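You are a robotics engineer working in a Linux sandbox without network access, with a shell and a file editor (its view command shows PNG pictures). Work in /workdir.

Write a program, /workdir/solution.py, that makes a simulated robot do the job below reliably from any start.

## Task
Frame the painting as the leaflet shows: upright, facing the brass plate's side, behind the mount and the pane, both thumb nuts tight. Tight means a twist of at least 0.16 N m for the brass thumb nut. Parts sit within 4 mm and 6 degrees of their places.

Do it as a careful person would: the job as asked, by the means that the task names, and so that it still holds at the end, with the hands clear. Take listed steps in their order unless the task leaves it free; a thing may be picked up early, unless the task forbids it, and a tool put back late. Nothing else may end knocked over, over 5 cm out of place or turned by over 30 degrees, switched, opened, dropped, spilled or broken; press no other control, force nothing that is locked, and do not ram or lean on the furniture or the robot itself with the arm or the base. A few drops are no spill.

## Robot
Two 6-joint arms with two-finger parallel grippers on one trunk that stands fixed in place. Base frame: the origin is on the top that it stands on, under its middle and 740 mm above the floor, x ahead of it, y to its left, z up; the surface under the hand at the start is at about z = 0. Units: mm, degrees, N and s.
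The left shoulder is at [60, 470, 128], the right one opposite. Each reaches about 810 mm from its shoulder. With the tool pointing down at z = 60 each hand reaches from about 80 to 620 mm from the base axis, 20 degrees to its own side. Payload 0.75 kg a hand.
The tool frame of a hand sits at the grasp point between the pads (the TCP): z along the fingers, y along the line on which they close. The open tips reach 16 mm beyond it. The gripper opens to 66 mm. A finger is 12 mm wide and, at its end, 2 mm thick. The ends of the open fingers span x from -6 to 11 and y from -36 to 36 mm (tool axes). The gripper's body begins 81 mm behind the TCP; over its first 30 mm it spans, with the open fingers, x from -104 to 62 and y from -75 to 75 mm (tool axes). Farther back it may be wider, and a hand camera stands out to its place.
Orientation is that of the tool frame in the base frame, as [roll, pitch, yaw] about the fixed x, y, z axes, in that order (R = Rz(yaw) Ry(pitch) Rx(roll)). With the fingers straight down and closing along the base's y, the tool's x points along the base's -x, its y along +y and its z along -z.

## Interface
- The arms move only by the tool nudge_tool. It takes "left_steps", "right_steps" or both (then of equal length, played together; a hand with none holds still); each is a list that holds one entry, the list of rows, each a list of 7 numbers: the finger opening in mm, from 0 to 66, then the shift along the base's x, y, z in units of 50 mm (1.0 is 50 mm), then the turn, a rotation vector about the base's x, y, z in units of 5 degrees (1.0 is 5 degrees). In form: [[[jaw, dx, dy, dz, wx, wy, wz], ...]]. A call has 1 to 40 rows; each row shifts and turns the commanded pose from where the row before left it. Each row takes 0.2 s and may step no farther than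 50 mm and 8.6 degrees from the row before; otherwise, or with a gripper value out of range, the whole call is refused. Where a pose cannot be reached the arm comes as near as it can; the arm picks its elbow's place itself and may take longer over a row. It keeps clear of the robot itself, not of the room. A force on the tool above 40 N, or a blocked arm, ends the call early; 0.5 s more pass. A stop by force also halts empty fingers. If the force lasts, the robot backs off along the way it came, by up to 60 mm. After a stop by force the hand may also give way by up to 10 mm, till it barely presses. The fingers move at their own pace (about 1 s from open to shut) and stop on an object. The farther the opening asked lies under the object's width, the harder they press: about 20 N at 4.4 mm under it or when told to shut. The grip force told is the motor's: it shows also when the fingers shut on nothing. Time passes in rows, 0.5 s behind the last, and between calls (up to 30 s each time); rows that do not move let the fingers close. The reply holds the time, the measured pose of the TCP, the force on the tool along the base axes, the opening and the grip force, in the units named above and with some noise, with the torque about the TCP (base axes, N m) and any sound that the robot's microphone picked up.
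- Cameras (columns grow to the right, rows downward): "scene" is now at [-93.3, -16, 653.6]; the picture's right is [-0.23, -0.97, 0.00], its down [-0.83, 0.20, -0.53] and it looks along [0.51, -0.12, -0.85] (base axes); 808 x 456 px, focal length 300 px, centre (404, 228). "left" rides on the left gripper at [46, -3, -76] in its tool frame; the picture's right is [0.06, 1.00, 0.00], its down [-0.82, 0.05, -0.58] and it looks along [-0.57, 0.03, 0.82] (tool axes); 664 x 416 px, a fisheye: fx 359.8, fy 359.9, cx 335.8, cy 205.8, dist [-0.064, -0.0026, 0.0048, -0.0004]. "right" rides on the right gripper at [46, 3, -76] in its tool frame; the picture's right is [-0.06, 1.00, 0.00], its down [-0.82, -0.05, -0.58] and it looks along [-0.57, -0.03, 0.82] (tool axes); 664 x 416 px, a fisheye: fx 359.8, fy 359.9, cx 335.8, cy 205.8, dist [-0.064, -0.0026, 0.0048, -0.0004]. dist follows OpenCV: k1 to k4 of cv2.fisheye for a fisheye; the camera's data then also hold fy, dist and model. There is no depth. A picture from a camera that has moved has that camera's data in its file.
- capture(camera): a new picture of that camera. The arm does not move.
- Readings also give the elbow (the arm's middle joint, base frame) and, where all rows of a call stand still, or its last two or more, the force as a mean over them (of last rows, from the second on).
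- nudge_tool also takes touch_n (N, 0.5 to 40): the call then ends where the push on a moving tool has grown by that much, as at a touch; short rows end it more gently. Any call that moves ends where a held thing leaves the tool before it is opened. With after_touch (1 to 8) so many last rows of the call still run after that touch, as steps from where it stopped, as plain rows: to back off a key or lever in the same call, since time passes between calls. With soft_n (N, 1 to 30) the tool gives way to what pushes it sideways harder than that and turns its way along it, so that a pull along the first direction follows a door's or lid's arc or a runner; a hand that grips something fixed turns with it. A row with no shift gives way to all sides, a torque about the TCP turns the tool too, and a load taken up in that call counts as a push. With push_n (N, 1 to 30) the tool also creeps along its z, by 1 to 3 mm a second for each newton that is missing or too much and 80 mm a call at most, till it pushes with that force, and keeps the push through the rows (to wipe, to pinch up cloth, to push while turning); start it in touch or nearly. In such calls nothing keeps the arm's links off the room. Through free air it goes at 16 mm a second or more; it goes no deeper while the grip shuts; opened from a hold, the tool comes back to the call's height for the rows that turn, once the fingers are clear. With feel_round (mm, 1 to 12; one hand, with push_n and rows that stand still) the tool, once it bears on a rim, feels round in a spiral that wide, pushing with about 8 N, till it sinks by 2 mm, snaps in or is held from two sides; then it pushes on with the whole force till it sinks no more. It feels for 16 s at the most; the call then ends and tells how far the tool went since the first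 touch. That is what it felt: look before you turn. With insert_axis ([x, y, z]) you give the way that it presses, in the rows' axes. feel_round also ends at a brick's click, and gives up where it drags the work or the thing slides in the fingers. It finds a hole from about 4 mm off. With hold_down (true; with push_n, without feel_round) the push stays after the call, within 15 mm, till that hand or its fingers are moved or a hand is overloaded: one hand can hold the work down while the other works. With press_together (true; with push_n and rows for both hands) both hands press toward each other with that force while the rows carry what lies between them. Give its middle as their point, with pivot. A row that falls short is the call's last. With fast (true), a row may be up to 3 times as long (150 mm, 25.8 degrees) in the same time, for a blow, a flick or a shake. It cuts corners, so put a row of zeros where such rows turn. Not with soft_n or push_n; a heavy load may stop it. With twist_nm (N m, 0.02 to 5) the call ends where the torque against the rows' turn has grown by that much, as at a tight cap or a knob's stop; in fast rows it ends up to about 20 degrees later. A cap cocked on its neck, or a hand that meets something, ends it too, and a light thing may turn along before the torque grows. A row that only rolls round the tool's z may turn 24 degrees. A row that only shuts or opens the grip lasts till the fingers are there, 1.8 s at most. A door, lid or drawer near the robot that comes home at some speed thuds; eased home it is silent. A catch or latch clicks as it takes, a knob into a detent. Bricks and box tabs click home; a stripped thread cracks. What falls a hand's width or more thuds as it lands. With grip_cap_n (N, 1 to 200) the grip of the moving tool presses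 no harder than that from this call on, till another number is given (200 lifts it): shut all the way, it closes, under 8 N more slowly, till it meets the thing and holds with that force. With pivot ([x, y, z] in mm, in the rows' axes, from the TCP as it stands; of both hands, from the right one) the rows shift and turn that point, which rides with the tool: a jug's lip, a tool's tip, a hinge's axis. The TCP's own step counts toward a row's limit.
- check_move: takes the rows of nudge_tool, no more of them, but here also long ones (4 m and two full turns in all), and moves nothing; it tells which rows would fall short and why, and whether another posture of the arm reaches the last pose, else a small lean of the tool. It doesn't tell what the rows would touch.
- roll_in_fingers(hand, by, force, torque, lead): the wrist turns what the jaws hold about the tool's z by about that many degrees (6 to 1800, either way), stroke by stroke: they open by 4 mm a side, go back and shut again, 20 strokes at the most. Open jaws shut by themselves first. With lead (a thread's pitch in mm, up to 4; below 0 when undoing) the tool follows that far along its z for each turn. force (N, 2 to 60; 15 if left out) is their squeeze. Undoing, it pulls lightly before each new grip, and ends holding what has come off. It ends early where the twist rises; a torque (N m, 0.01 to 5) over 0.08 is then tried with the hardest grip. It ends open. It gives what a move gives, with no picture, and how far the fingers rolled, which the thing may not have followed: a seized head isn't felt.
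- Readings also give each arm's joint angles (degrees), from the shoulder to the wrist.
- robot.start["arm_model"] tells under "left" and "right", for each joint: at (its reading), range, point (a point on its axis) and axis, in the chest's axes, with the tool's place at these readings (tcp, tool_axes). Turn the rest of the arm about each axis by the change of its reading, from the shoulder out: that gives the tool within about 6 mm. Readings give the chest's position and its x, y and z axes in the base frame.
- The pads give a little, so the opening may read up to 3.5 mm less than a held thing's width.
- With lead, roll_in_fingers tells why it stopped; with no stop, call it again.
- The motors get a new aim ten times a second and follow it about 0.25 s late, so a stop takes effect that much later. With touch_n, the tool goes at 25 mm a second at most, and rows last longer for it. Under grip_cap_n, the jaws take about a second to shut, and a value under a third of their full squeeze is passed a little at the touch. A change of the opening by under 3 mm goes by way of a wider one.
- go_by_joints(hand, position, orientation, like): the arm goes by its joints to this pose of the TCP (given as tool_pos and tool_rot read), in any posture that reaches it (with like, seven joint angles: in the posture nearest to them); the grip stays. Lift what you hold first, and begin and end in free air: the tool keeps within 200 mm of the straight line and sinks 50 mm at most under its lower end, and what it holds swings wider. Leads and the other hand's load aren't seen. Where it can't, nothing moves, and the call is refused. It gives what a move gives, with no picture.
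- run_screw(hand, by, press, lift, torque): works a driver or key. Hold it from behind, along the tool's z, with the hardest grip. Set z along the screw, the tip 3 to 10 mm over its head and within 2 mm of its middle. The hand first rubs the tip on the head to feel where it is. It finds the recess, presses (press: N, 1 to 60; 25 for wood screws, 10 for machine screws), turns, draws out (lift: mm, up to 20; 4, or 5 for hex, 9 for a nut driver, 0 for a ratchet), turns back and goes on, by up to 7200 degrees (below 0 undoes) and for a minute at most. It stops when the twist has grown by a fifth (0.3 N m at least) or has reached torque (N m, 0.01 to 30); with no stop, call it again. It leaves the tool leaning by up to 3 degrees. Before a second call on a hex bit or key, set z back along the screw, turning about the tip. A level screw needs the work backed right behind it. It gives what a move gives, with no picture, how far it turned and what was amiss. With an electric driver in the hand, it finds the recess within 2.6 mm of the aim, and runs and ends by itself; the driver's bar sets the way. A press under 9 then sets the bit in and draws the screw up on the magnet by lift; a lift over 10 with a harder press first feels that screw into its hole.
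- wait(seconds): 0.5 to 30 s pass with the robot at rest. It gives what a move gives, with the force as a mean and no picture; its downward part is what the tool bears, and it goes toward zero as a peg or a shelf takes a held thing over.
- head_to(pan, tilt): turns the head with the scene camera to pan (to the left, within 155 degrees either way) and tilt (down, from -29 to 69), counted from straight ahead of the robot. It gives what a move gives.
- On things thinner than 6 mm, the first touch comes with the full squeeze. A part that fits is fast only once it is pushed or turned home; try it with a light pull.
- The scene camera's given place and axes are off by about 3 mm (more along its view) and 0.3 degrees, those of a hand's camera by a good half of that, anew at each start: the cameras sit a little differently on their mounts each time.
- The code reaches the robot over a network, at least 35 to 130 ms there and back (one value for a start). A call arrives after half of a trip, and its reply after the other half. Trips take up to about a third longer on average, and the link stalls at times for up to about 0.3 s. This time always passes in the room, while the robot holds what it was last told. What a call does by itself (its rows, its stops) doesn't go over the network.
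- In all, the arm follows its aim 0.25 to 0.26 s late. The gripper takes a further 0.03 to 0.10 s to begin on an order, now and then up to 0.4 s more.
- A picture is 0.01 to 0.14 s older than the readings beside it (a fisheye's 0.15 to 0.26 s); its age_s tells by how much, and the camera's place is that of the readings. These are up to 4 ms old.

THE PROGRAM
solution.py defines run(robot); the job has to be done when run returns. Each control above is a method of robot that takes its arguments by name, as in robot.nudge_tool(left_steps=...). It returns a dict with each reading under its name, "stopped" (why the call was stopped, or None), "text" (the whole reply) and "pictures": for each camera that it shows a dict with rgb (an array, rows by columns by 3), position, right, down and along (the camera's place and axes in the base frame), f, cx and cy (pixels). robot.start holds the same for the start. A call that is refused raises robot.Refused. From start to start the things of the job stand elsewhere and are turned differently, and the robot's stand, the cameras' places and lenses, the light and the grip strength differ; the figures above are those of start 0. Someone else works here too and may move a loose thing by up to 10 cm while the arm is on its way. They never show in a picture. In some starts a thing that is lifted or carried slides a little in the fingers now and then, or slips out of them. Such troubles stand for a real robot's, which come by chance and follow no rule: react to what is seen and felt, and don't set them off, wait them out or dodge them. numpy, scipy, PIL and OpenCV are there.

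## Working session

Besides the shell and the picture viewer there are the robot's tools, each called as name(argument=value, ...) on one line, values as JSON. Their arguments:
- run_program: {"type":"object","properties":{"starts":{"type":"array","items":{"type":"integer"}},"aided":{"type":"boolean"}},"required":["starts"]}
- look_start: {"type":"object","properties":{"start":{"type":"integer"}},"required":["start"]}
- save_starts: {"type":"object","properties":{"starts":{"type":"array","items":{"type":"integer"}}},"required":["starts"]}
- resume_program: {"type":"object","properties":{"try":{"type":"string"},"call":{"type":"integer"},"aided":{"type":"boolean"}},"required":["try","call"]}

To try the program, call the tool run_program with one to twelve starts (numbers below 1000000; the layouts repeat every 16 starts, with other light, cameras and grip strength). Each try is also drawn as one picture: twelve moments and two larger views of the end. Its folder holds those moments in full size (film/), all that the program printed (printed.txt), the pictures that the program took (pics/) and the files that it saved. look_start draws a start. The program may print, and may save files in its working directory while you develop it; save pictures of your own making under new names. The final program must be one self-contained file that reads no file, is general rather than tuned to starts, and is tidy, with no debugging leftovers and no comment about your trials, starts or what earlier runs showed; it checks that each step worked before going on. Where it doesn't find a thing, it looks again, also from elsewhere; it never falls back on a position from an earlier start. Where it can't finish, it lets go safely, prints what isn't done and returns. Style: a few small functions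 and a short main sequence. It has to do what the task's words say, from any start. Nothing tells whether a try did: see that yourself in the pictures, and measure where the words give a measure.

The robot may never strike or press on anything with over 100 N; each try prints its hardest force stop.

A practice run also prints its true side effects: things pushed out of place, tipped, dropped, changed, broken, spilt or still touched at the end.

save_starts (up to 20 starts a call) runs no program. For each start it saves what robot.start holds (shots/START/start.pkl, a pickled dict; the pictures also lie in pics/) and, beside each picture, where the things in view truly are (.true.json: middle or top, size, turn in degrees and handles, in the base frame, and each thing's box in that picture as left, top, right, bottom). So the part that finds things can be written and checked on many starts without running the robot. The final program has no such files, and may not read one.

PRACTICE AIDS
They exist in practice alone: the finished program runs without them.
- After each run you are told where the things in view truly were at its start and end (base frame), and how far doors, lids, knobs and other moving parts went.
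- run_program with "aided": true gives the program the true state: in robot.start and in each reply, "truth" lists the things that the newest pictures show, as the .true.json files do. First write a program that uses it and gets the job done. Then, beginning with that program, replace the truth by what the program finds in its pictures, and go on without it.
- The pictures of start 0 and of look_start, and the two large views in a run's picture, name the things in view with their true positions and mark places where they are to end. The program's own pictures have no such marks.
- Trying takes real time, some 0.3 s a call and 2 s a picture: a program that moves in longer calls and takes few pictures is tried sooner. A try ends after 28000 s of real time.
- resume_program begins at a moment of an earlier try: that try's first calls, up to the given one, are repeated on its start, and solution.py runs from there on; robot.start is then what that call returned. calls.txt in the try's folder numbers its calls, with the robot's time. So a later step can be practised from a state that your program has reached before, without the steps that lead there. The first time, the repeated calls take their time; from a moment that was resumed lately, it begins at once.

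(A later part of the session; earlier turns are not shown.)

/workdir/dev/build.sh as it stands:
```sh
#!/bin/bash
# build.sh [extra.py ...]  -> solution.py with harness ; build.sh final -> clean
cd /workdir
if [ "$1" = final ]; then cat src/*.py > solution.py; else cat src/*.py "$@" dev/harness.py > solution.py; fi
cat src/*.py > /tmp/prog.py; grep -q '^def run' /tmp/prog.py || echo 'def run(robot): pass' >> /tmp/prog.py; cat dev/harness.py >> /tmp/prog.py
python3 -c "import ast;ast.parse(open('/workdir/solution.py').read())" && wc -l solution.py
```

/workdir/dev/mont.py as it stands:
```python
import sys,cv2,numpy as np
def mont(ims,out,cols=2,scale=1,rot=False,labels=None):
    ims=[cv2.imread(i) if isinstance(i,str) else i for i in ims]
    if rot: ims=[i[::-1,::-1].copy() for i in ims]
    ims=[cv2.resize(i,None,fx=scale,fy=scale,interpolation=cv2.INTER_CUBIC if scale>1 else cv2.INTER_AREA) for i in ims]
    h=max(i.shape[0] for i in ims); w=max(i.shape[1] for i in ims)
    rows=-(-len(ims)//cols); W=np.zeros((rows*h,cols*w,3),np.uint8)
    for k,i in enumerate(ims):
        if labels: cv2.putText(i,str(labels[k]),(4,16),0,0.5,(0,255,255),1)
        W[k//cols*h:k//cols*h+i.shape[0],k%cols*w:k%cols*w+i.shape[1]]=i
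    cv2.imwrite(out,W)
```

run_program(starts=[324,325,326,327,328,329,330,331,332,333,334,335])

```text
start 324: the program ran to its end; ended at 1541 s after 736 calls; force stops 0; side effects: none; picture: runs/037_start324/film.png
truly, at the start (base frame, mm): grooved frame side middle [334.0, -135.0, 52.0], turned 27.0 degrees; grooved frame side middle [294.0, -72.0, 52.0], turned 1.0 degrees; wheat field painting middle [412.0, 351.0, 65.0], turned -97.0 degrees; cream window mount middle [521.0, 337.0, 65.0], turned -97.0 degrees; clear pane middle [466.0, 344.0, 65.0], turned -97.0 degrees; frame top rail middle [388.0, -320.0, 11.0], turned -57.0 degrees; brass thumb nut middle [387.0, -130.0, 11.0], turned -38.0 degrees; brass thumb nut middle [212.0, -339.0, 11.0], turned 173.0 degrees; slate plinth middle [330.0, 100.0, 83.0], turned -90.0 degrees; slotted block middle [466.0, 344.0, 15.0], turned -97.0 degrees; leaflet middle [589.0, -239.0, 133.0], turned -89.0 degrees
truly, at the end (base frame, mm): grooved frame side middle [324.0, 180.0, 88.0], turned 90.0 degrees; grooved frame side middle [320.0, 15.0, 88.0], turned -92.0 degrees; wheat field painting middle [332.0, 96.0, 87.0], turned -91.0 degrees; cream window mount middle [322.0, 97.0, 87.0], turned -91.0 degrees; clear pane middle [312.0, 98.0, 87.0], turned -91.0 degrees; frame top rail middle [322.0, 97.0, 145.0], turned 89.0 degrees; brass thumb nut middle [320.0, 11.0, 166.0], turned -67.0 degrees; brass thumb nut middle [324.0, 183.0, 166.0], turned 130.0 degrees; slotted block middle [466.0, 344.0, 15.0], turned -97.0 degrees
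top rail: the right arm was stopped in row 9 (right hand): the held thing left the tool; the commanded pose is now the measured one
right thumb nut: the thumb nut is not where it was
The painting is framed.

start 325: the program ran to its end; ended at 1269 s after 647 calls; force stops 0; side effects: none; picture: runs/037_start325/film.png
truly, at the start (base frame, mm): grooved frame side middle [196.0, -71.0, 52.0], turned -19.0 degrees; grooved frame side middle [118.0, -69.0, 52.0], turned 17.0 degrees; wheat field painting middle [209.0, 314.0, 65.0], turned -83.0 degrees; cream window mount middle [318.0, 326.0, 65.0], turned -83.0 degrees; clear pane middle [264.0, 320.0, 65.0], turned -83.0 degrees; frame top rail middle [394.0, -237.0, 11.0], turned 90.0 degrees; brass thumb nut middle [335.0, -177.0, 11.0], turned 82.0 degrees; brass thumb nut middle [331.0, -315.0, 11.0], turned 78.0 degrees; slate plinth middle [330.0, 100.0, 83.0], turned -90.0 degrees; slotted block middle [264.0, 320.0, 15.0], turned -83.0 degrees; leaflet middle [584.0, -268.0, 133.0], turned -78.0 degrees
truly, at the end (base frame, mm): grooved frame side middle [328.0, 14.0, 88.0], turned -90.0 degrees; grooved frame side middle [329.0, 179.0, 88.0], turned 90.0 degrees; wheat field painting middle [338.0, 96.0, 87.0], turned -90.0 degrees; cream window mount middle [328.0, 96.0, 87.0], turned -90.0 degrees; clear pane middle [319.0, 97.0, 87.0], turned -90.0 degrees; frame top rail middle [329.0, 96.0, 145.0], turned 90.0 degrees; brass thumb nut middle [328.0, 11.0, 166.0], turned 135.0 degrees; brass thumb nut middle [330.0, 183.0, 166.0], turned 47.0 degrees; slotted block middle [264.0, 320.0, 15.0], turned -83.0 degrees; leaflet middle [584.0, -268.0, 133.0], turned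 -78.0 degrees
The painting is framed.

start 326: the program ran to its end; ended at 1214 s after 580 calls; force stops 0; side effects: none; picture: runs/037_start326/film.png
truly, at the start (base frame, mm): grooved frame side middle [167.0, 50.0, 52.0], turned -55.0 degrees; grooved frame side middle [142.0, -76.0, 52.0], turned 122.0 degrees; wheat field painting middle [340.0, 364.0, 65.0], turned -93.0 degrees; cream window mount middle [450.0, 357.0, 65.0], turned -93.0 degrees; clear pane middle [395.0, 361.0, 65.0], turned -93.0 degrees; frame top rail middle [369.0, -136.0, 11.0], turned 80.0 degrees; brass thumb nut middle [325.0, -276.0, 11.0], turned 31.0 degrees; brass thumb nut middle [215.0, -340.0, 11.0], turned -113.0 degrees; slate plinth middle [280.0, 100.0, 83.0], turned -90.0 degrees; slotted block middle [395.0, 361.0, 15.0], turned -93.0 degrees; leaflet middle [566.0, -252.0, 133.0], turned -89.0 degrees
truly, at the end (base frame, mm): grooved frame side middle [278.0, 14.0, 88.0], turned -91.0 degrees; grooved frame side middle [280.0, 179.0, 88.0], turned 90.0 degrees; wheat field painting middle [288.0, 97.0, 87.0], turned -91.0 degrees; cream window mount middle [278.0, 97.0, 87.0], turned -91.0 degrees; clear pane middle [270.0, 97.0, 87.0], turned -91.0 degrees; frame top rail middle [279.0, 96.0, 145.0], turned 89.0 degrees; brass thumb nut middle [277.0, 11.0, 166.0], turned 178.0 degrees; brass thumb nut middle [280.0, 183.0, 166.0], turned 178.0 degrees; slotted block middle [395.0, 361.0, 15.0], turned -93.0 degrees; leaflet middle [566.0, -252.0, 133.0], turned -89.0 degrees
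left thumb nut: the thumb nut is not where it was
The painting is framed.

start 327: the program ran to its end; ended at 1276 s after 649 calls; force stops 0; side effects: none; picture: runs/037_start327/film.png
truly, at the start (base frame, mm): grooved frame side middle [163.0, 14.0, 52.0], turned 157.0 degrees; grooved frame side middle [223.0, -68.0, 52.0], turned 23.0 degrees; wheat field painting middle [321.0, 421.0, 65.0], turned -101.0 degrees; cream window mount middle [428.0, 400.0, 65.0], turned -101.0 degrees; clear pane middle [375.0, 410.0, 65.0], turned -101.0 degrees; frame top rail middle [345.0, -182.0, 11.0], turned 91.0 degrees; brass thumb nut middle [242.0, -122.0, 11.0], turned 2.0 degrees; brass thumb nut middle [350.0, -417.0, 11.0], turned 135.0 degrees; slotted block middle [375.0, 410.0, 15.0], turned -101.0 degrees; leaflet middle [522.0, -128.0, 133.0], turned -87.0 degrees; slate plinth middle [330.0, 100.0, 83.0], turned -90.0 degrees
truly, at the end (base frame, mm): grooved frame side middle [324.0, 11.0, 88.0], turned -92.0 degrees; grooved frame side middle [329.0, 177.0, 88.0], turned 90.0 degrees; wheat field painting middle [335.0, 95.0, 87.0], turned -92.0 degrees; cream window mount middle [326.0, 94.0, 87.0], turned -92.0 degrees; clear pane middle [317.0, 95.0, 87.0], turned -92.0 degrees; frame top rail middle [326.0, 94.0, 145.0], turned 88.0 degrees; brass thumb nut middle [323.0, 8.0, 166.0], turned -179.0 degrees; brass thumb nut middle [329.0, 180.0, 166.0], turned 152.0 degrees; slotted block middle [375.0, 410.0, 15.0], turned -101.0 degrees
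The painting is framed.

start 328: the program ran to its end; ended at 1263 s after 654 calls; force stops 0; side effects: none; picture: runs/037_start328/film.png
truly, at the start (base frame, mm): grooved frame side middle [95.0, -146.0, 52.0], turned -94.0 degrees; grooved frame side middle [226.0, -182.0, 52.0], turned -17.0 degrees; wheat field painting middle [216.0, 282.0, 65.0], turned -125.0 degrees; cream window mount middle [306.0, 218.0, 65.0], turned -125.0 degrees; clear pane middle [261.0, 250.0, 65.0], turned -125.0 degrees; frame top rail middle [326.0, -267.0, 11.0], turned 80.0 degrees; brass thumb nut middle [151.0, -272.0, 11.0], turned -101.0 degrees; brass thumb nut middle [215.0, -471.0, 11.0], turned 107.0 degrees; slate plinth middle [280.0, 0.0, 83.0], turned -90.0 degrees; slotted block middle [261.0, 250.0, 15.0], turned -125.0 degrees; leaflet middle [518.0, -255.0, 133.0], turned -84.0 degrees
truly, at the end (base frame, mm): grooved frame side middle [286.0, -83.0, 88.0], turned -90.0 degrees; grooved frame side middle [280.0, 83.0, 88.0], turned 94.0 degrees; wheat field painting middle [293.0, -1.0, 87.0], turned -88.0 degrees; cream window mount middle [283.0, 0.0, 87.0], turned -88.0 degrees; clear pane middle [274.0, -1.0, 87.0], turned -88.0 degrees; frame top rail middle [283.0, -1.0, 145.0], turned 92.0 degrees; brass thumb nut middle [286.0, -87.0, 166.0], turned -132.0 degrees; brass thumb nut middle [280.0, 85.0, 166.0], turned -99.0 degrees; slotted block middle [261.0, 250.0, 15.0], turned -125.0 degrees; leaflet middle [518.0, -255.0, 133.0], turned -84.0 degrees
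The painting is framed.

start 329: the program ran to its end; ended at 1236 s after 629 calls; force stops 0; side effects: none; picture: runs/037_start329/film.png
truly, at the start (base frame, mm): grooved frame side middle [236.0, -163.0, 52.0], turned 16.0 degrees; grooved frame side middle [195.0, -264.0, 52.0], turned -116.0 degrees; wheat field painting middle [115.0, 247.0, 65.0], turned -67.0 degrees; cream window mount middle [216.0, 290.0, 65.0], turned -67.0 degrees; clear pane middle [165.0, 268.0, 65.0], turned -67.0 degrees; frame top rail middle [103.0, -135.0, 11.0], turned -90.0 degrees; brass thumb nut middle [170.0, -368.0, 11.0], turned -32.0 degrees; brass thumb nut middle [298.0, -417.0, 11.0], turned 143.0 degrees; slate plinth middle [280.0, 0.0, 83.0], turned -90.0 degrees; leaflet middle [451.0, -372.0, 133.0], turned -87.0 degrees; slotted block middle [165.0, 268.0, 15.0], turned -67.0 degrees
truly, at the end (base frame, mm): grooved frame side middle [280.0, 81.0, 88.0], turned 92.0 degrees; grooved frame side middle [280.0, -84.0, 88.0], turned -92.0 degrees; wheat field painting middle [289.0, -2.0, 87.0], turned -90.0 degrees; cream window mount middle [280.0, -1.0, 87.0], turned -90.0 degrees; clear pane middle [270.0, -2.0, 87.0], turned -90.0 degrees; frame top rail middle [280.0, -2.0, 145.0], turned -90.0 degrees; brass thumb nut middle [280.0, 85.0, 166.0], turned -66.0 degrees; brass thumb nut middle [280.0, -87.0, 166.0], turned -179.0 degrees; leaflet middle [451.0, -372.0, 133.0], turned -87.0 degrees; slotted block middle [165.0, 268.0, 15.0], turned -67.0 degrees
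The painting is framed.

start 330: the program ran to its end; ended at 1473 s after 713 calls; force stops 0; side effects: none; picture: runs/037_start330/film.png
truly, at the start (base frame, mm): grooved frame side middle [377.0, -119.0, 52.0], turned 112.0 degrees; grooved frame side middle [170.0, -140.0, 52.0], turned -90.0 degrees; wheat field painting middle [251.0, 419.0, 65.0], turned -125.0 degrees; cream window mount middle [341.0, 357.0, 65.0], turned -125.0 degrees; clear pane middle [296.0, 388.0, 65.0], turned -125.0 degrees; frame top rail middle [462.0, 37.0, 11.0], turned 85.0 degrees; brass thumb nut middle [370.0, -299.0, 11.0], turned -121.0 degrees; brass thumb nut middle [401.0, -222.0, 11.0], turned -29.0 degrees; slate plinth middle [330.0, 100.0, 83.0], turned -90.0 degrees; slotted block middle [296.0, 388.0, 15.0], turned -125.0 degrees; leaflet middle [611.0, -243.0, 133.0], turned -89.0 degrees
truly, at the end (base frame, mm): grooved frame side middle [328.0, 183.0, 88.0], turned 88.0 degrees; grooved frame side middle [327.0, 17.0, 88.0], turned -89.0 degrees; wheat field painting middle [337.0, 100.0, 87.0], turned -90.0 degrees; cream window mount middle [328.0, 101.0, 87.0], turned -90.0 degrees; clear pane middle [317.0, 101.0, 87.0], turned -90.0 degrees; frame top rail middle [328.0, 99.0, 145.0], turned 89.0 degrees; brass thumb nut middle [328.0, 186.0, 166.0], turned 22.0 degrees; brass thumb nut middle [327.0, 14.0, 166.0], turned 70.0 degrees; slotted block middle [296.0, 388.0, 15.0], turned -125.0 degrees
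left thumb nut: the thumb nut is not where it was
The painting is framed.

start 331: the program ran to its end; ended at 1296 s after 640 calls; force stops 0; side effects: none; picture: runs/037_start331/film.png
truly, at the start (base frame, mm): grooved frame side middle [340.0, -267.0, 52.0], turned 174.0 degrees; grooved frame side middle [295.0, -266.0, 52.0], turned 6.0 degrees; wheat field painting middle [312.0, 203.0, 65.0], turned -65.0 degrees; cream window mount middle [411.0, 251.0, 65.0], turned -65.0 degrees; clear pane middle [362.0, 227.0, 65.0], turned -65.0 degrees; frame top rail middle [109.0, -150.0, 11.0], turned -50.0 degrees; brass thumb nut middle [339.0, -359.0, 11.0], turned -83.0 degrees; brass thumb nut middle [201.0, -388.0, 11.0], turned 103.0 degrees; slotted block middle [362.0, 227.0, 15.0], turned -65.0 degrees; slate plinth middle [330.0, -50.0, 83.0], turned -90.0 degrees; leaflet middle [572.0, -319.0, 133.0], turned -81.0 degrees
truly, at the end (base frame, mm): grooved frame side middle [329.0, -133.0, 88.0], turned -91.0 degrees; grooved frame side middle [328.0, 32.0, 88.0], turned 92.0 degrees; wheat field painting middle [338.0, -50.0, 87.0], turned -90.0 degrees; cream window mount middle [329.0, -51.0, 87.0], turned -90.0 degrees; clear pane middle [320.0, -51.0, 87.0], turned -90.0 degrees; frame top rail middle [329.0, -51.0, 145.0], turned 90.0 degrees; brass thumb nut middle [329.0, -137.0, 166.0], turned -59.0 degrees; brass thumb nut middle [328.0, 35.0, 166.0], turned 116.0 degrees; slotted block middle [362.0, 227.0, 15.0], turned -65.0 degrees; leaflet middle [572.0, -319.0, 133.0], turned -81.0 degrees
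top rail: the top rail is not where it was
The painting is framed.

start 332: the program ran to its end; ended at 1228 s after 622 calls; force stops 0; side effects: none; picture: runs/037_start332/film.png
truly, at the start (base frame, mm): grooved frame side middle [109.0, -153.0, 52.0], turned -22.0 degrees; grooved frame side middle [247.0, -226.0, 52.0], turned -16.0 degrees; wheat field painting middle [166.0, 230.0, 65.0], turned -53.0 degrees; cream window mount middle [254.0, 296.0, 65.0], turned -53.0 degrees; clear pane middle [210.0, 263.0, 65.0], turned -53.0 degrees; frame top rail middle [356.0, -351.0, 11.0], turned 57.0 degrees; brass thumb nut middle [157.0, -235.0, 11.0], turned -72.0 degrees; brass thumb nut middle [235.0, -374.0, 11.0], turned -9.0 degrees; slotted block middle [210.0, 263.0, 15.0], turned -53.0 degrees; slate plinth middle [280.0, 0.0, 83.0], turned -90.0 degrees; leaflet middle [559.0, -348.0, 133.0], turned -91.0 degrees
truly, at the end (base frame, mm): grooved frame side middle [293.0, -83.0, 88.0], turned -88.0 degrees; grooved frame side middle [284.0, 82.0, 88.0], turned 94.0 degrees; wheat field painting middle [298.0, 0.0, 87.0], turned -87.0 degrees; cream window mount middle [288.0, -1.0, 87.0], turned -87.0 degrees; clear pane middle [279.0, -1.0, 87.0], turned -87.0 degrees; frame top rail middle [288.0, 0.0, 145.0], turned 93.0 degrees; brass thumb nut middle [293.0, -86.0, 166.0], turned -86.0 degrees; brass thumb nut middle [284.0, 85.0, 166.0], turned 95.0 degrees; slotted block middle [210.0, 263.0, 15.0], turned -53.0 degrees; leaflet middle [559.0, -348.0, 133.0], turned -91.0 degrees
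right side: the right arm was stopped in row 7 (right hand): the held thing left the tool; the commanded pose is now the measured one
The painting is framed.

start 333: the program ran to its end; ended at 1179 s after 605 calls; force stops 0; side effects: none; picture: runs/037_start333/film.png
truly, at the start (base frame, mm): grooved frame side middle [143.0, -132.0, 52.0], turned -167.0 degrees; grooved frame side middle [159.0, -237.0, 52.0], turned 113.0 degrees; wheat field painting middle [312.0, 360.0, 65.0], turned -119.0 degrees; cream window mount middle [408.0, 306.0, 65.0], turned -119.0 degrees; clear pane middle [360.0, 333.0, 65.0], turned -119.0 degrees; frame top rail middle [301.0, -187.0, 11.0], turned -78.0 degrees; brass thumb nut middle [285.0, -359.0, 11.0], turned -91.0 degrees; brass thumb nut middle [250.0, -503.0, 11.0], turned 119.0 degrees; slate plinth middle [230.0, 50.0, 83.0], turned -90.0 degrees; slotted block middle [360.0, 333.0, 15.0], turned -119.0 degrees; leaflet middle [510.0, -326.0, 133.0], turned -91.0 degrees
truly, at the end (base frame, mm): grooved frame side middle [230.0, 132.0, 88.0], turned 92.0 degrees; grooved frame side middle [231.0, -34.0, 88.0], turned -89.0 degrees; wheat field painting middle [240.0, 49.0, 87.0], turned -90.0 degrees; cream window mount middle [231.0, 50.0, 87.0], turned -90.0 degrees; clear pane middle [221.0, 49.0, 87.0], turned -90.0 degrees; frame top rail middle [230.0, 48.0, 145.0], turned 90.0 degrees; brass thumb nut middle [231.0, -37.0, 166.0], turned -65.0 degrees; brass thumb nut middle [230.0, 135.0, 166.0], turned 85.0 degrees; slotted block middle [360.0, 333.0, 15.0], turned -119.0 degrees; leaflet middle [510.0, -326.0, 133.0], turned -91.0 degrees
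The painting is framed.

start 334: the program ran to its end; ended at 1282 s after 667 calls; force stops 0; side effects: none; picture: runs/037_start334/film.png
truly, at the start (base frame, mm): grooved frame side middle [173.0, -84.0, 52.0], turned -5.0 degrees; grooved frame side middle [179.0, -235.0, 52.0], turned 56.0 degrees; wheat field painting middle [164.0, 305.0, 65.0], turned -98.0 degrees; cream window mount middle [273.0, 289.0, 65.0], turned -98.0 degrees; clear pane middle [219.0, 297.0, 65.0], turned -98.0 degrees; frame top rail middle [299.0, -253.0, 11.0], turned 71.0 degrees; brass thumb nut middle [147.0, -367.0, 11.0], turned -129.0 degrees; brass thumb nut middle [356.0, -405.0, 11.0], turned -93.0 degrees; slate plinth middle [280.0, 0.0, 83.0], turned -90.0 degrees; slotted block middle [219.0, 297.0, 15.0], turned -98.0 degrees; leaflet middle [498.0, -391.0, 133.0], turned -91.0 degrees
truly, at the end (base frame, mm): grooved frame side middle [281.0, 81.0, 88.0], turned 93.0 degrees; grooved frame side middle [288.0, -83.0, 88.0], turned -88.0 degrees; wheat field painting middle [294.0, 0.0, 87.0], turned -88.0 degrees; cream window mount middle [285.0, 0.0, 87.0], turned -88.0 degrees; clear pane middle [276.0, -2.0, 87.0], turned -88.0 degrees; frame top rail middle [285.0, -1.0, 145.0], turned 92.0 degrees; brass thumb nut middle [282.0, 85.0, 166.0], turned -157.0 degrees; brass thumb nut middle [288.0, -87.0, 166.0], turned -107.0 degrees; leaflet middle [498.0, -391.0, 133.0], turned -91.0 degrees; slotted block middle [219.0, 297.0, 15.0], turned -98.0 degrees
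left thumb nut: the right hand does not get to the thumb nut
The painting is framed.

start 335: the program ran to its end; ended at 1168 s after 603 calls; force stops 0; side effects: none; picture: runs/037_start335/film.png
truly, at the start (base frame, mm): grooved frame side middle [233.0, -209.0, 52.0], turned 99.0 degrees; grooved frame side middle [155.0, -297.0, 52.0], turned 8.0 degrees; wheat field painting middle [98.0, 265.0, 65.0], turned -83.0 degrees; cream window mount middle [207.0, 278.0, 65.0], turned -83.0 degrees; clear pane middle [153.0, 272.0, 65.0], turned -83.0 degrees; frame top rail middle [339.0, -258.0, 11.0], turned -103.0 degrees; brass thumb nut middle [192.0, -373.0, 11.0], turned -59.0 degrees; brass thumb nut middle [294.0, -500.0, 11.0], turned -4.0 degrees; slate plinth middle [280.0, 0.0, 83.0], turned -90.0 degrees; slotted block middle [153.0, 272.0, 15.0], turned -83.0 degrees; leaflet middle [547.0, -360.0, 133.0], turned -93.0 degrees
truly, at the end (base frame, mm): grooved frame side middle [279.0, 86.0, 88.0], turned 91.0 degrees; grooved frame side middle [278.0, -79.0, 88.0], turned -92.0 degrees; wheat field painting middle [288.0, 3.0, 87.0], turned -91.0 degrees; cream window mount middle [279.0, 2.0, 87.0], turned -91.0 degrees; clear pane middle [269.0, 3.0, 87.0], turned -91.0 degrees; frame top rail middle [278.0, 4.0, 145.0], turned -91.0 degrees; brass thumb nut middle [279.0, 89.0, 166.0], turned 162.0 degrees; brass thumb nut middle [277.0, -83.0, 166.0], turned 90.0 degrees; slotted block middle [153.0, 272.0, 15.0], turned -83.0 degrees; leaflet middle [547.0, -360.0, 133.0], turned -93.0 degrees
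The painting is framed.
```

View /workdir/runs/037_start324/film.png

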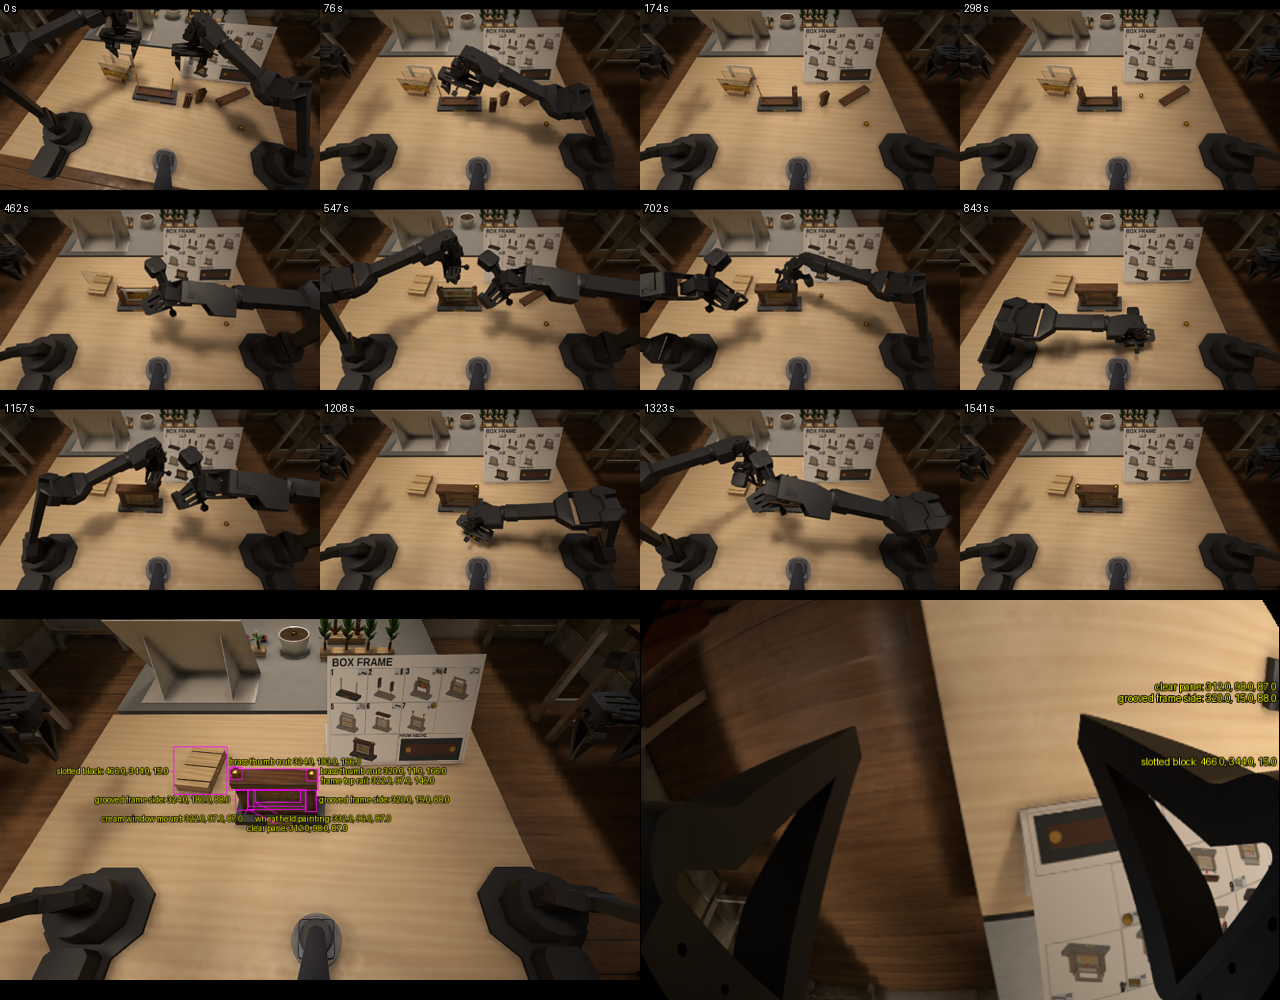

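```bash
cd /workdir; cmp solution.py runs/037_start334/solution.py && echo same; ls runs/037_start334/film; ls runs/037_start334/pics | grep scene.png | tr '\n' ' '; grep -nE "open\(|import |print\(|truth|pickle|start ?[0-9]|trial|debug" solution.py
```

```text
same
00_0s.png
01_61s.png
02_117s.png
03_234s.png
04_317s.png
05_398s.png
06_499s.png
07_604s.png
08_744s.png
09_941s.png
10_1094s.png
11_1282s.png
000_scene.png 011_scene.png 039_scene.png 050_scene.png 084_scene.png 097_scene.png 135_scene.png 138_scene.png 141_scene.png 146_scene.png 179_scene.png 182_scene.png 185_scene.png 191_scene.png 219_scene.png 222_scene.png 225_scene.png 230_scene.png 258_scene.png 267_scene.png 292_scene.png 301_scene.png 497_scene.png 517_scene.png 529_scene.png 532_scene.png 540_scene.png 550_scene.png 6:from collections import Counter
7:from contextlib import suppress
8:from copy import copy
9:from functools import cached_property, partial
10:from itertools import islice, product
11:from math import acos, atan2, cos, degrees, hypot, radians, sin
12:from operator import itemgetter
14:import cv2
15:import numpy as np
16:from scipy.linalg import block_diag
17:from scipy.spatial.transform import Rotation
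18:from scipy.special import expit
1925:            print(f"{name}: {trouble}")
1942:    print(f"Not done: {', '.join(undone)}." if undone else "The painting is framed.")
```

```bash
cd /workdir/dev && cat x_audit.py; python3 - <<'E'
from mont import *
import glob,json
ims=[];L=[]
for s in range(324,336):
    F=sorted(glob.glob(f'../runs/037_start{s}/pics/*.png'),key=lambda f:int(f.split('/')[-1].split('_')[0]))
    im=cv2.imread(F[-2])[::-1,::-1]; ims.append((255*(im/255.)**0.7).astype(np.uint8)[130:416,150:510].copy()); L.append(s)
mont(ims,'/tmp/a.png',4,0.9,labels=L)
E
```

```text
# ======== practice-only audit: at what torque does each nut move again?
_stand_clear = stand_clear
def stand_clear(world, seat):
    _stand_clear(world, seat)
    if not seat.done or getattr(world, 'audited', 0): return True
    world.audited = 1
    for s in seats(world)[-2:]:
        nut = s.free_parts()[0]
        _, arm, grip, number = Planner(world, nut).options_at(s)[0]
        arm.jaw = grip.opening
        travel(world, arm, shift(z=s.entry + 24) @ s.poses()[number] @ grip.pose)
        cameras = post_watcher(world, arm, s) + [arm]
        def tz(): return float(links(arm.joints())[2][:3, 2] @ world.link.reading[arm.name + '_ft_torque'])
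        def yaws():
            T = world.link.call('capture', camera=getattr(cameras[0], 'name', 'scene'))['truth']
            n = min((t for t in T if 'nut' in t['name']), key=lambda t: norm(t['centre'] - nut.middle()))
            return n['yaw'] - [t['yaw'] for t in T if 'rail' in t['name']][0]
        free = []
        for _ in range(4): arm.roll(3, 1.5); free.append(tz())
        grip_nut_afresh(world, arm, nut, cameras)
        y0 = yaws(); out = []
        for _ in range(16):
            arm.roll(2.5, 1.5); d = (yaws() - y0 + 180) % 360 - 180
            out.append('%.2f:%d' % (np.mean(free[1:]) - tz(), -d))
            if abs(d) >= 4: break
        note('AUDIT', s.name, 'grip', world.link.reading[arm.name + '_gripper_force'], 'free %.2f' % np.mean(free[1:]), *out)
        let_go(arm, 48)
        _stand_clear(world, seat)
    return True
```

View /tmp/a.png

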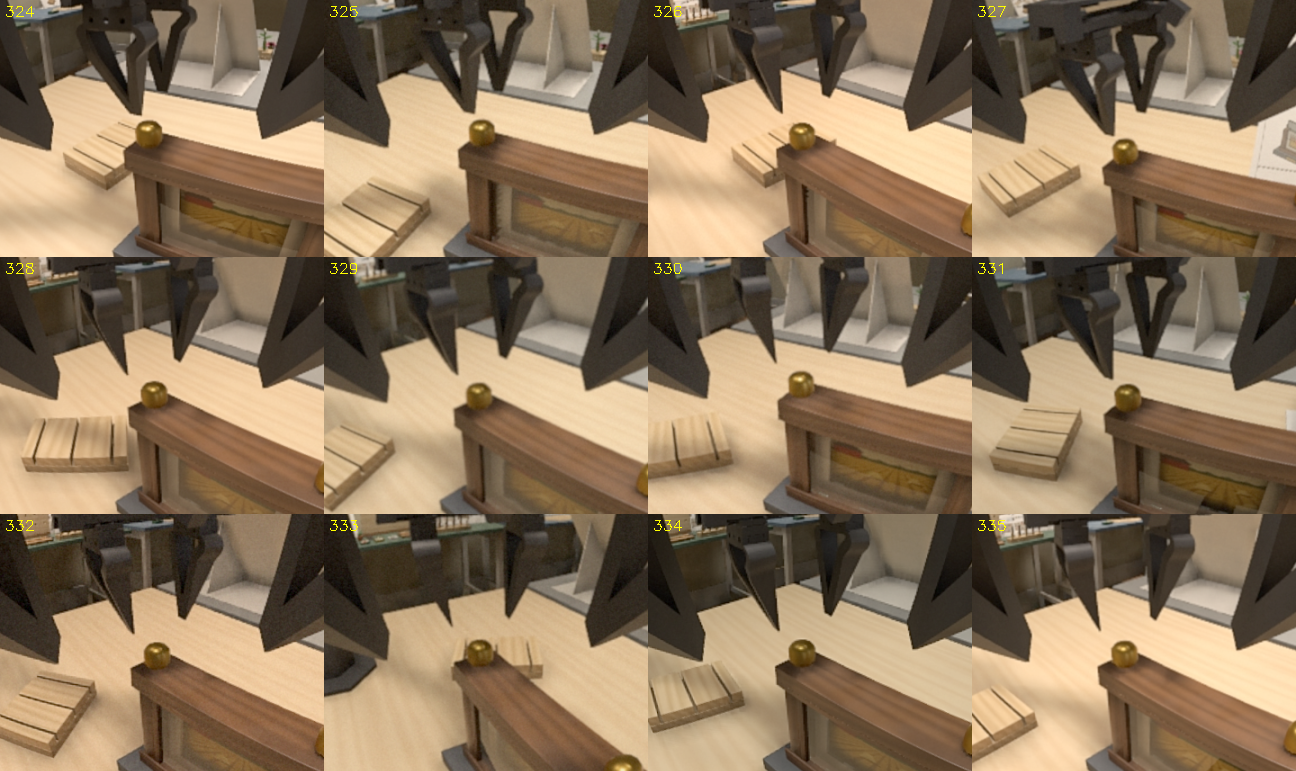

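```bash
cd /workdir && sed -i 's/^def stand_clear(world, seat):/def stand_clear(world, seat, put_away):/; s/_stand_clear(world, seat)$/_stand_clear(world, seat, put_away)/' dev/x_audit.py && grep -n stand_clear dev/x_audit.py && dev/build.sh dev/x_audit.py
```

```text
3:_stand_clear = stand_clear
4:def stand_clear(world, seat, put_away):
5:    _stand_clear(world, seat, put_away)
29:        _stand_clear(world, seat, put_away)
2063 solution.py
```

run_program(starts=[324,326,328,330,332,334], aided=true)

```text
start 324: the program ran to its end; ended at 1575 s after 763 calls; force stops 0; side effects: none; picture: runs/038_start324/film.png
truly, at the start (base frame, mm): grooved frame side middle [334.0, -135.0, 52.0], turned 27.0 degrees; grooved frame side middle [294.0, -72.0, 52.0], turned 1.0 degrees; wheat field painting middle [412.0, 351.0, 65.0], turned -97.0 degrees; cream window mount middle [521.0, 337.0, 65.0], turned -97.0 degrees; clear pane middle [466.0, 344.0, 65.0], turned -97.0 degrees; frame top rail middle [388.0, -320.0, 11.0], turned -57.0 degrees; brass thumb nut middle [387.0, -130.0, 11.0], turned -38.0 degrees; brass thumb nut middle [212.0, -339.0, 11.0], turned 173.0 degrees; slate plinth middle [330.0, 100.0, 83.0], turned -90.0 degrees; slotted block middle [466.0, 344.0, 15.0], turned -97.0 degrees; leaflet middle [589.0, -239.0, 133.0], turned -89.0 degrees
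truly, at the end (base frame, mm): grooved frame side middle [329.0, 179.0, 88.0], turned 88.0 degrees; grooved frame side middle [320.0, 15.0, 88.0], turned -95.0 degrees; wheat field painting middle [335.0, 96.0, 87.0], turned -93.0 degrees; cream window mount middle [325.0, 97.0, 87.0], turned -93.0 degrees; clear pane middle [316.0, 98.0, 87.0], turned -93.0 degrees; frame top rail middle [325.0, 96.0, 145.0], turned 87.0 degrees; brass thumb nut middle [320.0, 11.0, 166.0], turned 49.0 degrees; brass thumb nut middle [330.0, 183.0, 166.0], turned -146.0 degrees; slotted block middle [466.0, 344.0, 15.0], turned -97.0 degrees
The painting is framed.
calls 763 cpu 198 troubles 0

start 326: the program ran to its end; ended at 1385 s after 711 calls; force stops 0; side effects: none; picture: runs/038_start326/film.png
truly, at the start (base frame, mm): grooved frame side middle [167.0, 50.0, 52.0], turned -55.0 degrees; grooved frame side middle [142.0, -76.0, 52.0], turned 122.0 degrees; wheat field painting middle [340.0, 364.0, 65.0], turned -93.0 degrees; cream window mount middle [450.0, 357.0, 65.0], turned -93.0 degrees; clear pane middle [395.0, 361.0, 65.0], turned -93.0 degrees; frame top rail middle [369.0, -136.0, 11.0], turned 80.0 degrees; brass thumb nut middle [325.0, -276.0, 11.0], turned 31.0 degrees; brass thumb nut middle [215.0, -340.0, 11.0], turned -113.0 degrees; slate plinth middle [280.0, 100.0, 83.0], turned -90.0 degrees; slotted block middle [395.0, 361.0, 15.0], turned -93.0 degrees; leaflet middle [566.0, -252.0, 133.0], turned -89.0 degrees
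truly, at the end (base frame, mm): grooved frame side middle [284.0, 12.0, 88.0], turned -89.0 degrees; grooved frame side middle [281.0, 177.0, 88.0], turned 91.0 degrees; wheat field painting middle [292.0, 95.0, 87.0], turned -89.0 degrees; cream window mount middle [282.0, 95.0, 87.0], turned -89.0 degrees; clear pane middle [273.0, 94.0, 87.0], turned -89.0 degrees; frame top rail middle [282.0, 94.0, 145.0], turned 91.0 degrees; brass thumb nut middle [284.0, 8.0, 166.0], turned 177.0 degrees; brass thumb nut middle [281.0, 180.0, 166.0], turned -77.0 degrees; slotted block middle [395.0, 361.0, 15.0], turned -93.0 degrees; leaflet middle [566.0, -252.0, 133.0], turned -89.0 degrees
The painting is framed.
calls 711 cpu 160 troubles 0

start 328: the program ran to its end; ended at 1398 s after 697 calls; force stops 0; side effects: none; picture: runs/038_start328/film.png
truly, at the start (base frame, mm): grooved frame side middle [95.0, -146.0, 52.0], turned -94.0 degrees; grooved frame side middle [226.0, -182.0, 52.0], turned -17.0 degrees; wheat field painting middle [216.0, 282.0, 65.0], turned -125.0 degrees; cream window mount middle [306.0, 218.0, 65.0], turned -125.0 degrees; clear pane middle [261.0, 250.0, 65.0], turned -125.0 degrees; frame top rail middle [326.0, -267.0, 11.0], turned 80.0 degrees; brass thumb nut middle [151.0, -272.0, 11.0], turned -101.0 degrees; brass thumb nut middle [215.0, -471.0, 11.0], turned 107.0 degrees; slate plinth middle [280.0, 0.0, 83.0], turned -90.0 degrees; slotted block middle [261.0, 250.0, 15.0], turned -125.0 degrees; leaflet middle [518.0, -255.0, 133.0], turned -84.0 degrees
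truly, at the end (base frame, mm): grooved frame side middle [280.0, -82.0, 88.0], turned -92.0 degrees; grooved frame side middle [280.0, 82.0, 88.0], turned 92.0 degrees; wheat field painting middle [289.0, -1.0, 87.0], turned -90.0 degrees; cream window mount middle [281.0, 0.0, 87.0], turned -90.0 degrees; clear pane middle [271.0, 0.0, 87.0], turned -90.0 degrees; frame top rail middle [280.0, -1.0, 145.0], turned 90.0 degrees; brass thumb nut middle [280.0, -86.0, 166.0], turned -76.0 degrees; brass thumb nut middle [280.0, 86.0, 166.0], turned -31.0 degrees; slotted block middle [261.0, 250.0, 15.0], turned -125.0 degrees; leaflet middle [518.0, -255.0, 133.0], turned -84.0 degrees
right thumb nut: the thumb nut is not where it was
left thumb nut: the right hand does not get to the thumb nut
The painting is framed.
calls 697 cpu 173 troubles 2

start 330: the program ran to its end; ended at 1526 s after 759 calls; force stops 0; side effects: none; picture: runs/038_start330/film.png
truly, at the start (base frame, mm): grooved frame side middle [377.0, -119.0, 52.0], turned 112.0 degrees; grooved frame side middle [170.0, -140.0, 52.0], turned -90.0 degrees; wheat field painting middle [251.0, 419.0, 65.0], turned -125.0 degrees; cream window mount middle [341.0, 357.0, 65.0], turned -125.0 degrees; clear pane middle [296.0, 388.0, 65.0], turned -125.0 degrees; frame top rail middle [462.0, 37.0, 11.0], turned 85.0 degrees; brass thumb nut middle [370.0, -299.0, 11.0], turned -121.0 degrees; brass thumb nut middle [401.0, -222.0, 11.0], turned -29.0 degrees; slate plinth middle [330.0, 100.0, 83.0], turned -90.0 degrees; slotted block middle [296.0, 388.0, 15.0], turned -125.0 degrees; leaflet middle [611.0, -243.0, 133.0], turned -89.0 degrees
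truly, at the end (base frame, mm): grooved frame side middle [328.0, 177.0, 88.0], turned 87.0 degrees; grooved frame side middle [315.0, 13.0, 88.0], turned -96.0 degrees; wheat field painting middle [331.0, 95.0, 87.0], turned -94.0 degrees; cream window mount middle [322.0, 95.0, 87.0], turned -94.0 degrees; clear pane middle [313.0, 96.0, 87.0], turned -95.0 degrees; frame top rail middle [322.0, 95.0, 145.0], turned 86.0 degrees; brass thumb nut middle [328.0, 181.0, 166.0], turned 16.0 degrees; brass thumb nut middle [315.0, 10.0, 166.0], turned 179.0 degrees; slotted block middle [296.0, 388.0, 15.0], turned -125.0 degrees
The painting is framed.
calls 759 cpu 196 troubles 0

start 332: the program ran to its end; ended at 1716 s after 751 calls; force stops 0; side effects: none; picture: runs/038_start332/film.png
truly, at the start (base frame, mm): grooved frame side middle [109.0, -153.0, 52.0], turned -22.0 degrees; grooved frame side middle [247.0, -226.0, 52.0], turned -16.0 degrees; wheat field painting middle [166.0, 230.0, 65.0], turned -53.0 degrees; cream window mount middle [254.0, 296.0, 65.0], turned -53.0 degrees; clear pane middle [210.0, 263.0, 65.0], turned -53.0 degrees; frame top rail middle [356.0, -351.0, 11.0], turned 57.0 degrees; brass thumb nut middle [157.0, -235.0, 11.0], turned -72.0 degrees; brass thumb nut middle [235.0, -374.0, 11.0], turned -9.0 degrees; slotted block middle [210.0, 263.0, 15.0], turned -53.0 degrees; slate plinth middle [280.0, 0.0, 83.0], turned -90.0 degrees; leaflet middle [559.0, -348.0, 133.0], turned -91.0 degrees
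truly, at the end (base frame, mm): grooved frame side middle [280.0, 83.0, 88.0], turned 92.0 degrees; grooved frame side middle [280.0, -82.0, 88.0], turned -92.0 degrees; wheat field painting middle [290.0, 1.0, 87.0], turned -90.0 degrees; cream window mount middle [281.0, 1.0, 87.0], turned -90.0 degrees; clear pane middle [271.0, 1.0, 87.0], turned -90.0 degrees; frame top rail middle [280.0, 0.0, 145.0], turned 90.0 degrees; brass thumb nut middle [280.0, -86.0, 166.0], turned -21.0 degrees; brass thumb nut middle [372.0, 178.0, 11.0], turned 70.0 degrees; slotted block middle [210.0, 263.0, 15.0], turned -53.0 degrees; leaflet middle [559.0, -348.0, 133.0], turned -91.0 degrees
right thumb nut: the thumb nut is not where it was
left thumb nut: the left arm was stopped in row 9 (left hand): the held thing left the tool; the commanded pose is now the measured one
Not done: left thumb nut.
calls 751 cpu 355 troubles 2

start 334: the program ran to its end; ended at 1807 s after 808 calls; force stops 0; side effects: none; picture: runs/038_start334/film.png
truly, at the start (base frame, mm): grooved frame side middle [173.0, -84.0, 52.0], turned -5.0 degrees; grooved frame side middle [179.0, -235.0, 52.0], turned 56.0 degrees; wheat field painting middle [164.0, 305.0, 65.0], turned -98.0 degrees; cream window mount middle [273.0, 289.0, 65.0], turned -98.0 degrees; clear pane middle [219.0, 297.0, 65.0], turned -98.0 degrees; frame top rail middle [299.0, -253.0, 11.0], turned 71.0 degrees; brass thumb nut middle [147.0, -367.0, 11.0], turned -129.0 degrees; brass thumb nut middle [356.0, -405.0, 11.0], turned -93.0 degrees; slate plinth middle [280.0, 0.0, 83.0], turned -90.0 degrees; slotted block middle [219.0, 297.0, 15.0], turned -98.0 degrees; leaflet middle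 [498.0, -391.0, 133.0], turned -91.0 degrees
truly, at the end (base frame, mm): grooved frame side middle [280.0, 83.0, 88.0], turned 91.0 degrees; grooved frame side middle [279.0, -82.0, 88.0], turned -92.0 degrees; wheat field painting middle [289.0, 1.0, 87.0], turned -90.0 degrees; cream window mount middle [280.0, 1.0, 87.0], turned -90.0 degrees; clear pane middle [270.0, 1.0, 87.0], turned -90.0 degrees; frame top rail middle [279.0, 1.0, 145.0], turned -90.0 degrees; brass thumb nut middle [415.0, 221.0, 11.0], turned 44.0 degrees; brass thumb nut middle [279.0, -86.0, 166.0], turned -109.0 degrees; leaflet middle [498.0, -391.0, 133.0], turned -91.0 degrees; slotted block middle [219.0, 297.0, 15.0], turned -98.0 degrees
top rail: the top rail is not where it was
left thumb nut: the right hand does not get to the thumb nut
left thumb nut: the left arm was stopped in row 8 (left hand): the held thing left the tool; the commanded pose is now the measured one
Not done: left thumb nut.
calls 807 cpu 349 troubles 4
```

```bash
cd /workdir && dev/build.sh final; grep -h AUDIT runs/038_*/trace.txt | cut -c1-210; cat dev/tf.py | head -20; for s in 332 334; do n=$(grep "TROUBLE the left arm" runs/038_start$s/trace.txt | cut -d' ' -f1); echo "== $s $n"; awk -v n=$n '$1>=n' runs/038_start$s/trace.txt | grep -E "> pick|> put_down|< look_at_fallen|TROUBLE" | cut -c1-170 | head -18; done
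```

```text
1942 solution.py
720 AUDIT right thumb nut grip 28.90 free -0.04 0.03:0 0.12:1 0.15:1 0.19:1 0.24:2 0.30:3 0.27:5
759 AUDIT left thumb nut grip 28.90 free -0.02 0.05:0 0.09:0 0.18:0 0.23:0 0.30:2 0.32:4
655 AUDIT right thumb nut grip 21.80 free -0.02 0.21:1 0.12:0 0.14:0 0.12:0 0.12:1 0.12:1 0.07:1 0.03:1 0.06:1 0.11:1 0.22:1 0.22:3 0.27:4
707 AUDIT left thumb nut grip 22.20 free -0.01 0.14:0 0.15:0 0.20:0 0.09:0 0.03:0 0.05:0 0.03:0 0.10:0 0.21:0 0.23:1 0.27:1 0.30:2 0.23:2 0.24:2 0.18:2 0.10:3
644 AUDIT right thumb nut grip 20.60 free -0.01 -0.00:0 0.07:1 0.10:2 0.11:4
693 AUDIT left thumb nut grip 20.60 free -0.02 0.23:1 0.26:1 0.16:1 0.19:2 0.17:2 0.12:2 0.09:2 0.12:2 0.16:3 0.20:3 0.19:3 0.19:3 0.01:3 0.27:4
706 AUDIT right thumb nut grip 26.50 free -0.02 0.30:1 0.28:1 0.24:1 0.27:2 0.24:2 0.04:2 0.11:2 0.15:2 0.18:2 0.20:2 0.27:3 0.05:3 0.29:3 0.13:4
755 AUDIT left thumb nut grip 25.60 free -0.04 0.21:0 0.16:1 0.18:1 0.12:1 0.12:1 0.07:1 0.01:1 0.11:1 0.13:2 0.22:2 0.26:2 0.31:3 0.28:3 0.32:3 0.24:4
# compact story of a run: tf.py RUN from
import sys,re,numpy as np
from scipy.spatial.transform import Rotation as Ro
def att(m):
    v=np.array(m[1].replace('|','').split(),float); z=Ro.from_euler('xyz',v[3:],degrees=True).as_matrix()[:,2]; t=np.degrees(np.arccos(np.clip(z[2],-1,1)))
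    return '(%.0f,%.0f,%.0f %.0f/%.0f)'%(*v[:3],t,np.degrees(np.arctan2(z[1],z[0])) if 8<t<172 else v[5])
out=[]; tr=''
for l in open('/workdir/runs/%s/trace.txt'%sys.argv[1]):
    if not l[0].isdigit(): print(l.rstrip()); continue
    if int(l.split()[0])<int(sys.argv[2]): continue
    m=re.search(r'= \w+ (?!plinth).*TRUE \[.*?\] -?\d+ (\d+)',l)
    if m: tr=m[1]
    if not re.search(r'> look_a|> pick|> put_down|TROUBLE|< search|> insert|> forget|< holds|> lose',l): continue
    l=re.sub(r'\[([^]]*\|[^]]*)\]',att,l.strip()).replace('thumb nut','n').replace('; the commanded pose is now the measured one','')
    if '< search' in l: out[-1:]=[''.join(out[-1:])+' S'+l.split('search')[1]]
    else: out.append(re.sub(' +',' ',l)+(' true tilt '+tr if 'put_down' in l else ''))
print('\n'.join(x[:210] for x in out))
== 332 467
467 TROUBLE the left arm was stopped in row 9 (left hand): the held thing left the tool; the commanded pose is now the measured one
489 < look_at_fallen None thumb nut9[122.7 42.7 20.7 | -180.0 -0.0 95.3]
489 > pick  left thumb nut9[122.7 42.7 20.7 | -180.0 -0.0 95.3] grip[1.7 -3.0 0.0 | 0.0 0.0 120.0] 35
499 > put_down  thumb nut9[121.0 41.0 55.1 | 178.8 0.6 94.0] [370.0 180.0 21.0 | -180.0 0.0 -120.0]
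516 < look_at_fallen None thumb nut9[371.7 180.4 20.8 | -180.0 -0.0 136.3]
516 > pick  left thumb nut9[371.7 180.4 20.8 | -180.0 -0.0 136.3] grip[-3.0 -1.7 0.0 | 0.0 0.0 30.0] 35
525 > put_down  thumb nut9[371.1 179.4 55.2 | -179.8 0.4 135.2] [370.0 180.0 21.0 | -180.0 0.0 -120.0]
542 < look_at_fallen None thumb nut9[371.3 179.6 20.8 | 180.0 -0.0 136.5]
542 > pick  left thumb nut9[371.3 179.6 20.8 | 180.0 -0.0 136.5] grip[-3.0 -1.7 0.0 | 0.0 0.0 30.0] 35
551 > put_down  thumb nut9[370.1 179.5 55.6 | -179.8 -0.3 132.4] [370.0 180.0 21.0 | -180.0 0.0 -120.0]
568 < look_at_fallen None thumb nut9[372.8 179.2 20.8 | 180.0 -0.0 135.4]
568 > pick  left thumb nut9[372.8 179.2 20.8 | 180.0 -0.0 135.4] grip[-3.0 -1.7 0.0 | 0.0 0.0 30.0] 35
577 > put_down  thumb nut9[372.1 178.7 54.3 | -179.7 0.0 130.1] [370.0 180.0 21.0 | -180.0 0.0 -120.0]
592 < look_at_fallen None thumb nut9[372.1 178.8 20.9 | 180.0 -0.0 136.7]
592 > pick  left thumb nut9[372.1 178.8 20.9 | 180.0 -0.0 136.7] grip[-3.0 -1.7 0.0 | 0.0 0.0 30.0] 35
601 > put_down  thumb nut9[369.8 178.9 54.1 | 179.9 -0.1 134.7] [370.0 180.0 21.0 | -180.0 0.0 -120.0]
618 < look_at_fallen None thumb nut9[370.9 180.2 20.9 | 180.0 -0.0 133.9]
618 > pick  left thumb nut9[370.9 180.2 20.9 | 180.0 -0.0 133.9] grip[-3.0 -1.7 0.0 | 0.0 0.0 30.0] 35
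== 334 535
535 TROUBLE the left arm was stopped in row 8 (left hand): the held thing left the tool; the commanded pose is now the measured one
548 < look_at_fallen None thumb nut10[152.1 67.5 20.7 | -180.0 -0.0 102.5]
548 > pick  left thumb nut10[152.1 67.5 20.7 | -180.0 -0.0 102.5] grip[-3.5 0.0 0.0 | 0.0 0.0 0.0] 35
557 > put_down  thumb nut10[152.4 65.8 54.2 | 179.9 -0.8 100.2] [450.0 260.0 21.0 | 180.0 0.0 30.0]
574 < look_at_fallen None thumb nut10[452.5 260.4 20.9 | -180.0 -0.0 153.8]
574 > pick  left thumb nut10[452.5 260.4 20.9 | -180.0 -0.0 153.8] grip[1.7 -3.0 0.0 | 0.0 0.0 120.0] 35
584 > put_down  thumb nut10[449.6 261.5 54.4 | 179.1 0.3 157.5] [450.0 260.0 21.0 | 180.0 0.0 30.0]
602 < look_at_fallen None thumb nut10[452.1 257.0 20.9 | 180.0 -0.0 154.5]
602 > pick  left thumb nut10[452.1 257.0 20.9 | 180.0 -0.0 154.5] grip[1.8 3.0 0.0 | 0.0 0.0 -120.0] 35
614 > put_down  thumb nut10[447.9 260.7 55.8 | 179.9 0.7 157.7] [410.0 220.0 21.0 | -180.0 0.0 -90.0]
634 < look_at_fallen None thumb nut10[411.1 220.6 20.8 | 180.0 -0.0 143.2]
634 > pick  left thumb nut10[411.1 220.6 20.8 | 180.0 -0.0 143.2] grip[1.8 3.0 0.0 | 0.0 0.0 -120.0] 35
643 > put_down  thumb nut10[408.0 222.6 54.6 | -180.0 0.4 146.5] [410.0 220.0 21.0 | -180.0 0.0 -90.0]
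661 < look_at_fallen None thumb nut10[412.3 219.4 20.8 | -180.0 -0.0 147.7]
661 > pick  left thumb nut10[412.3 219.4 20.8 | -180.0 -0.0 147.7] grip[1.8 3.0 0.0 | 0.0 0.0 -120.0] 35
671 > put_down  thumb nut10[410.0 221.5 55.4 | -179.8 0.5 150.7] [410.0 220.0 21.0 | -180.0 0.0 -90.0]
690 < look_at_fallen None thumb nut10[410.4 219.7 20.8 | 180.0 -0.0 146.1]
690 > pick  left thumb nut10[410.4 219.7 20.8 | 180.0 -0.0 146.1] grip[1.8 3.0 0.0 | 0.0 0.0 -120.0] 35
```

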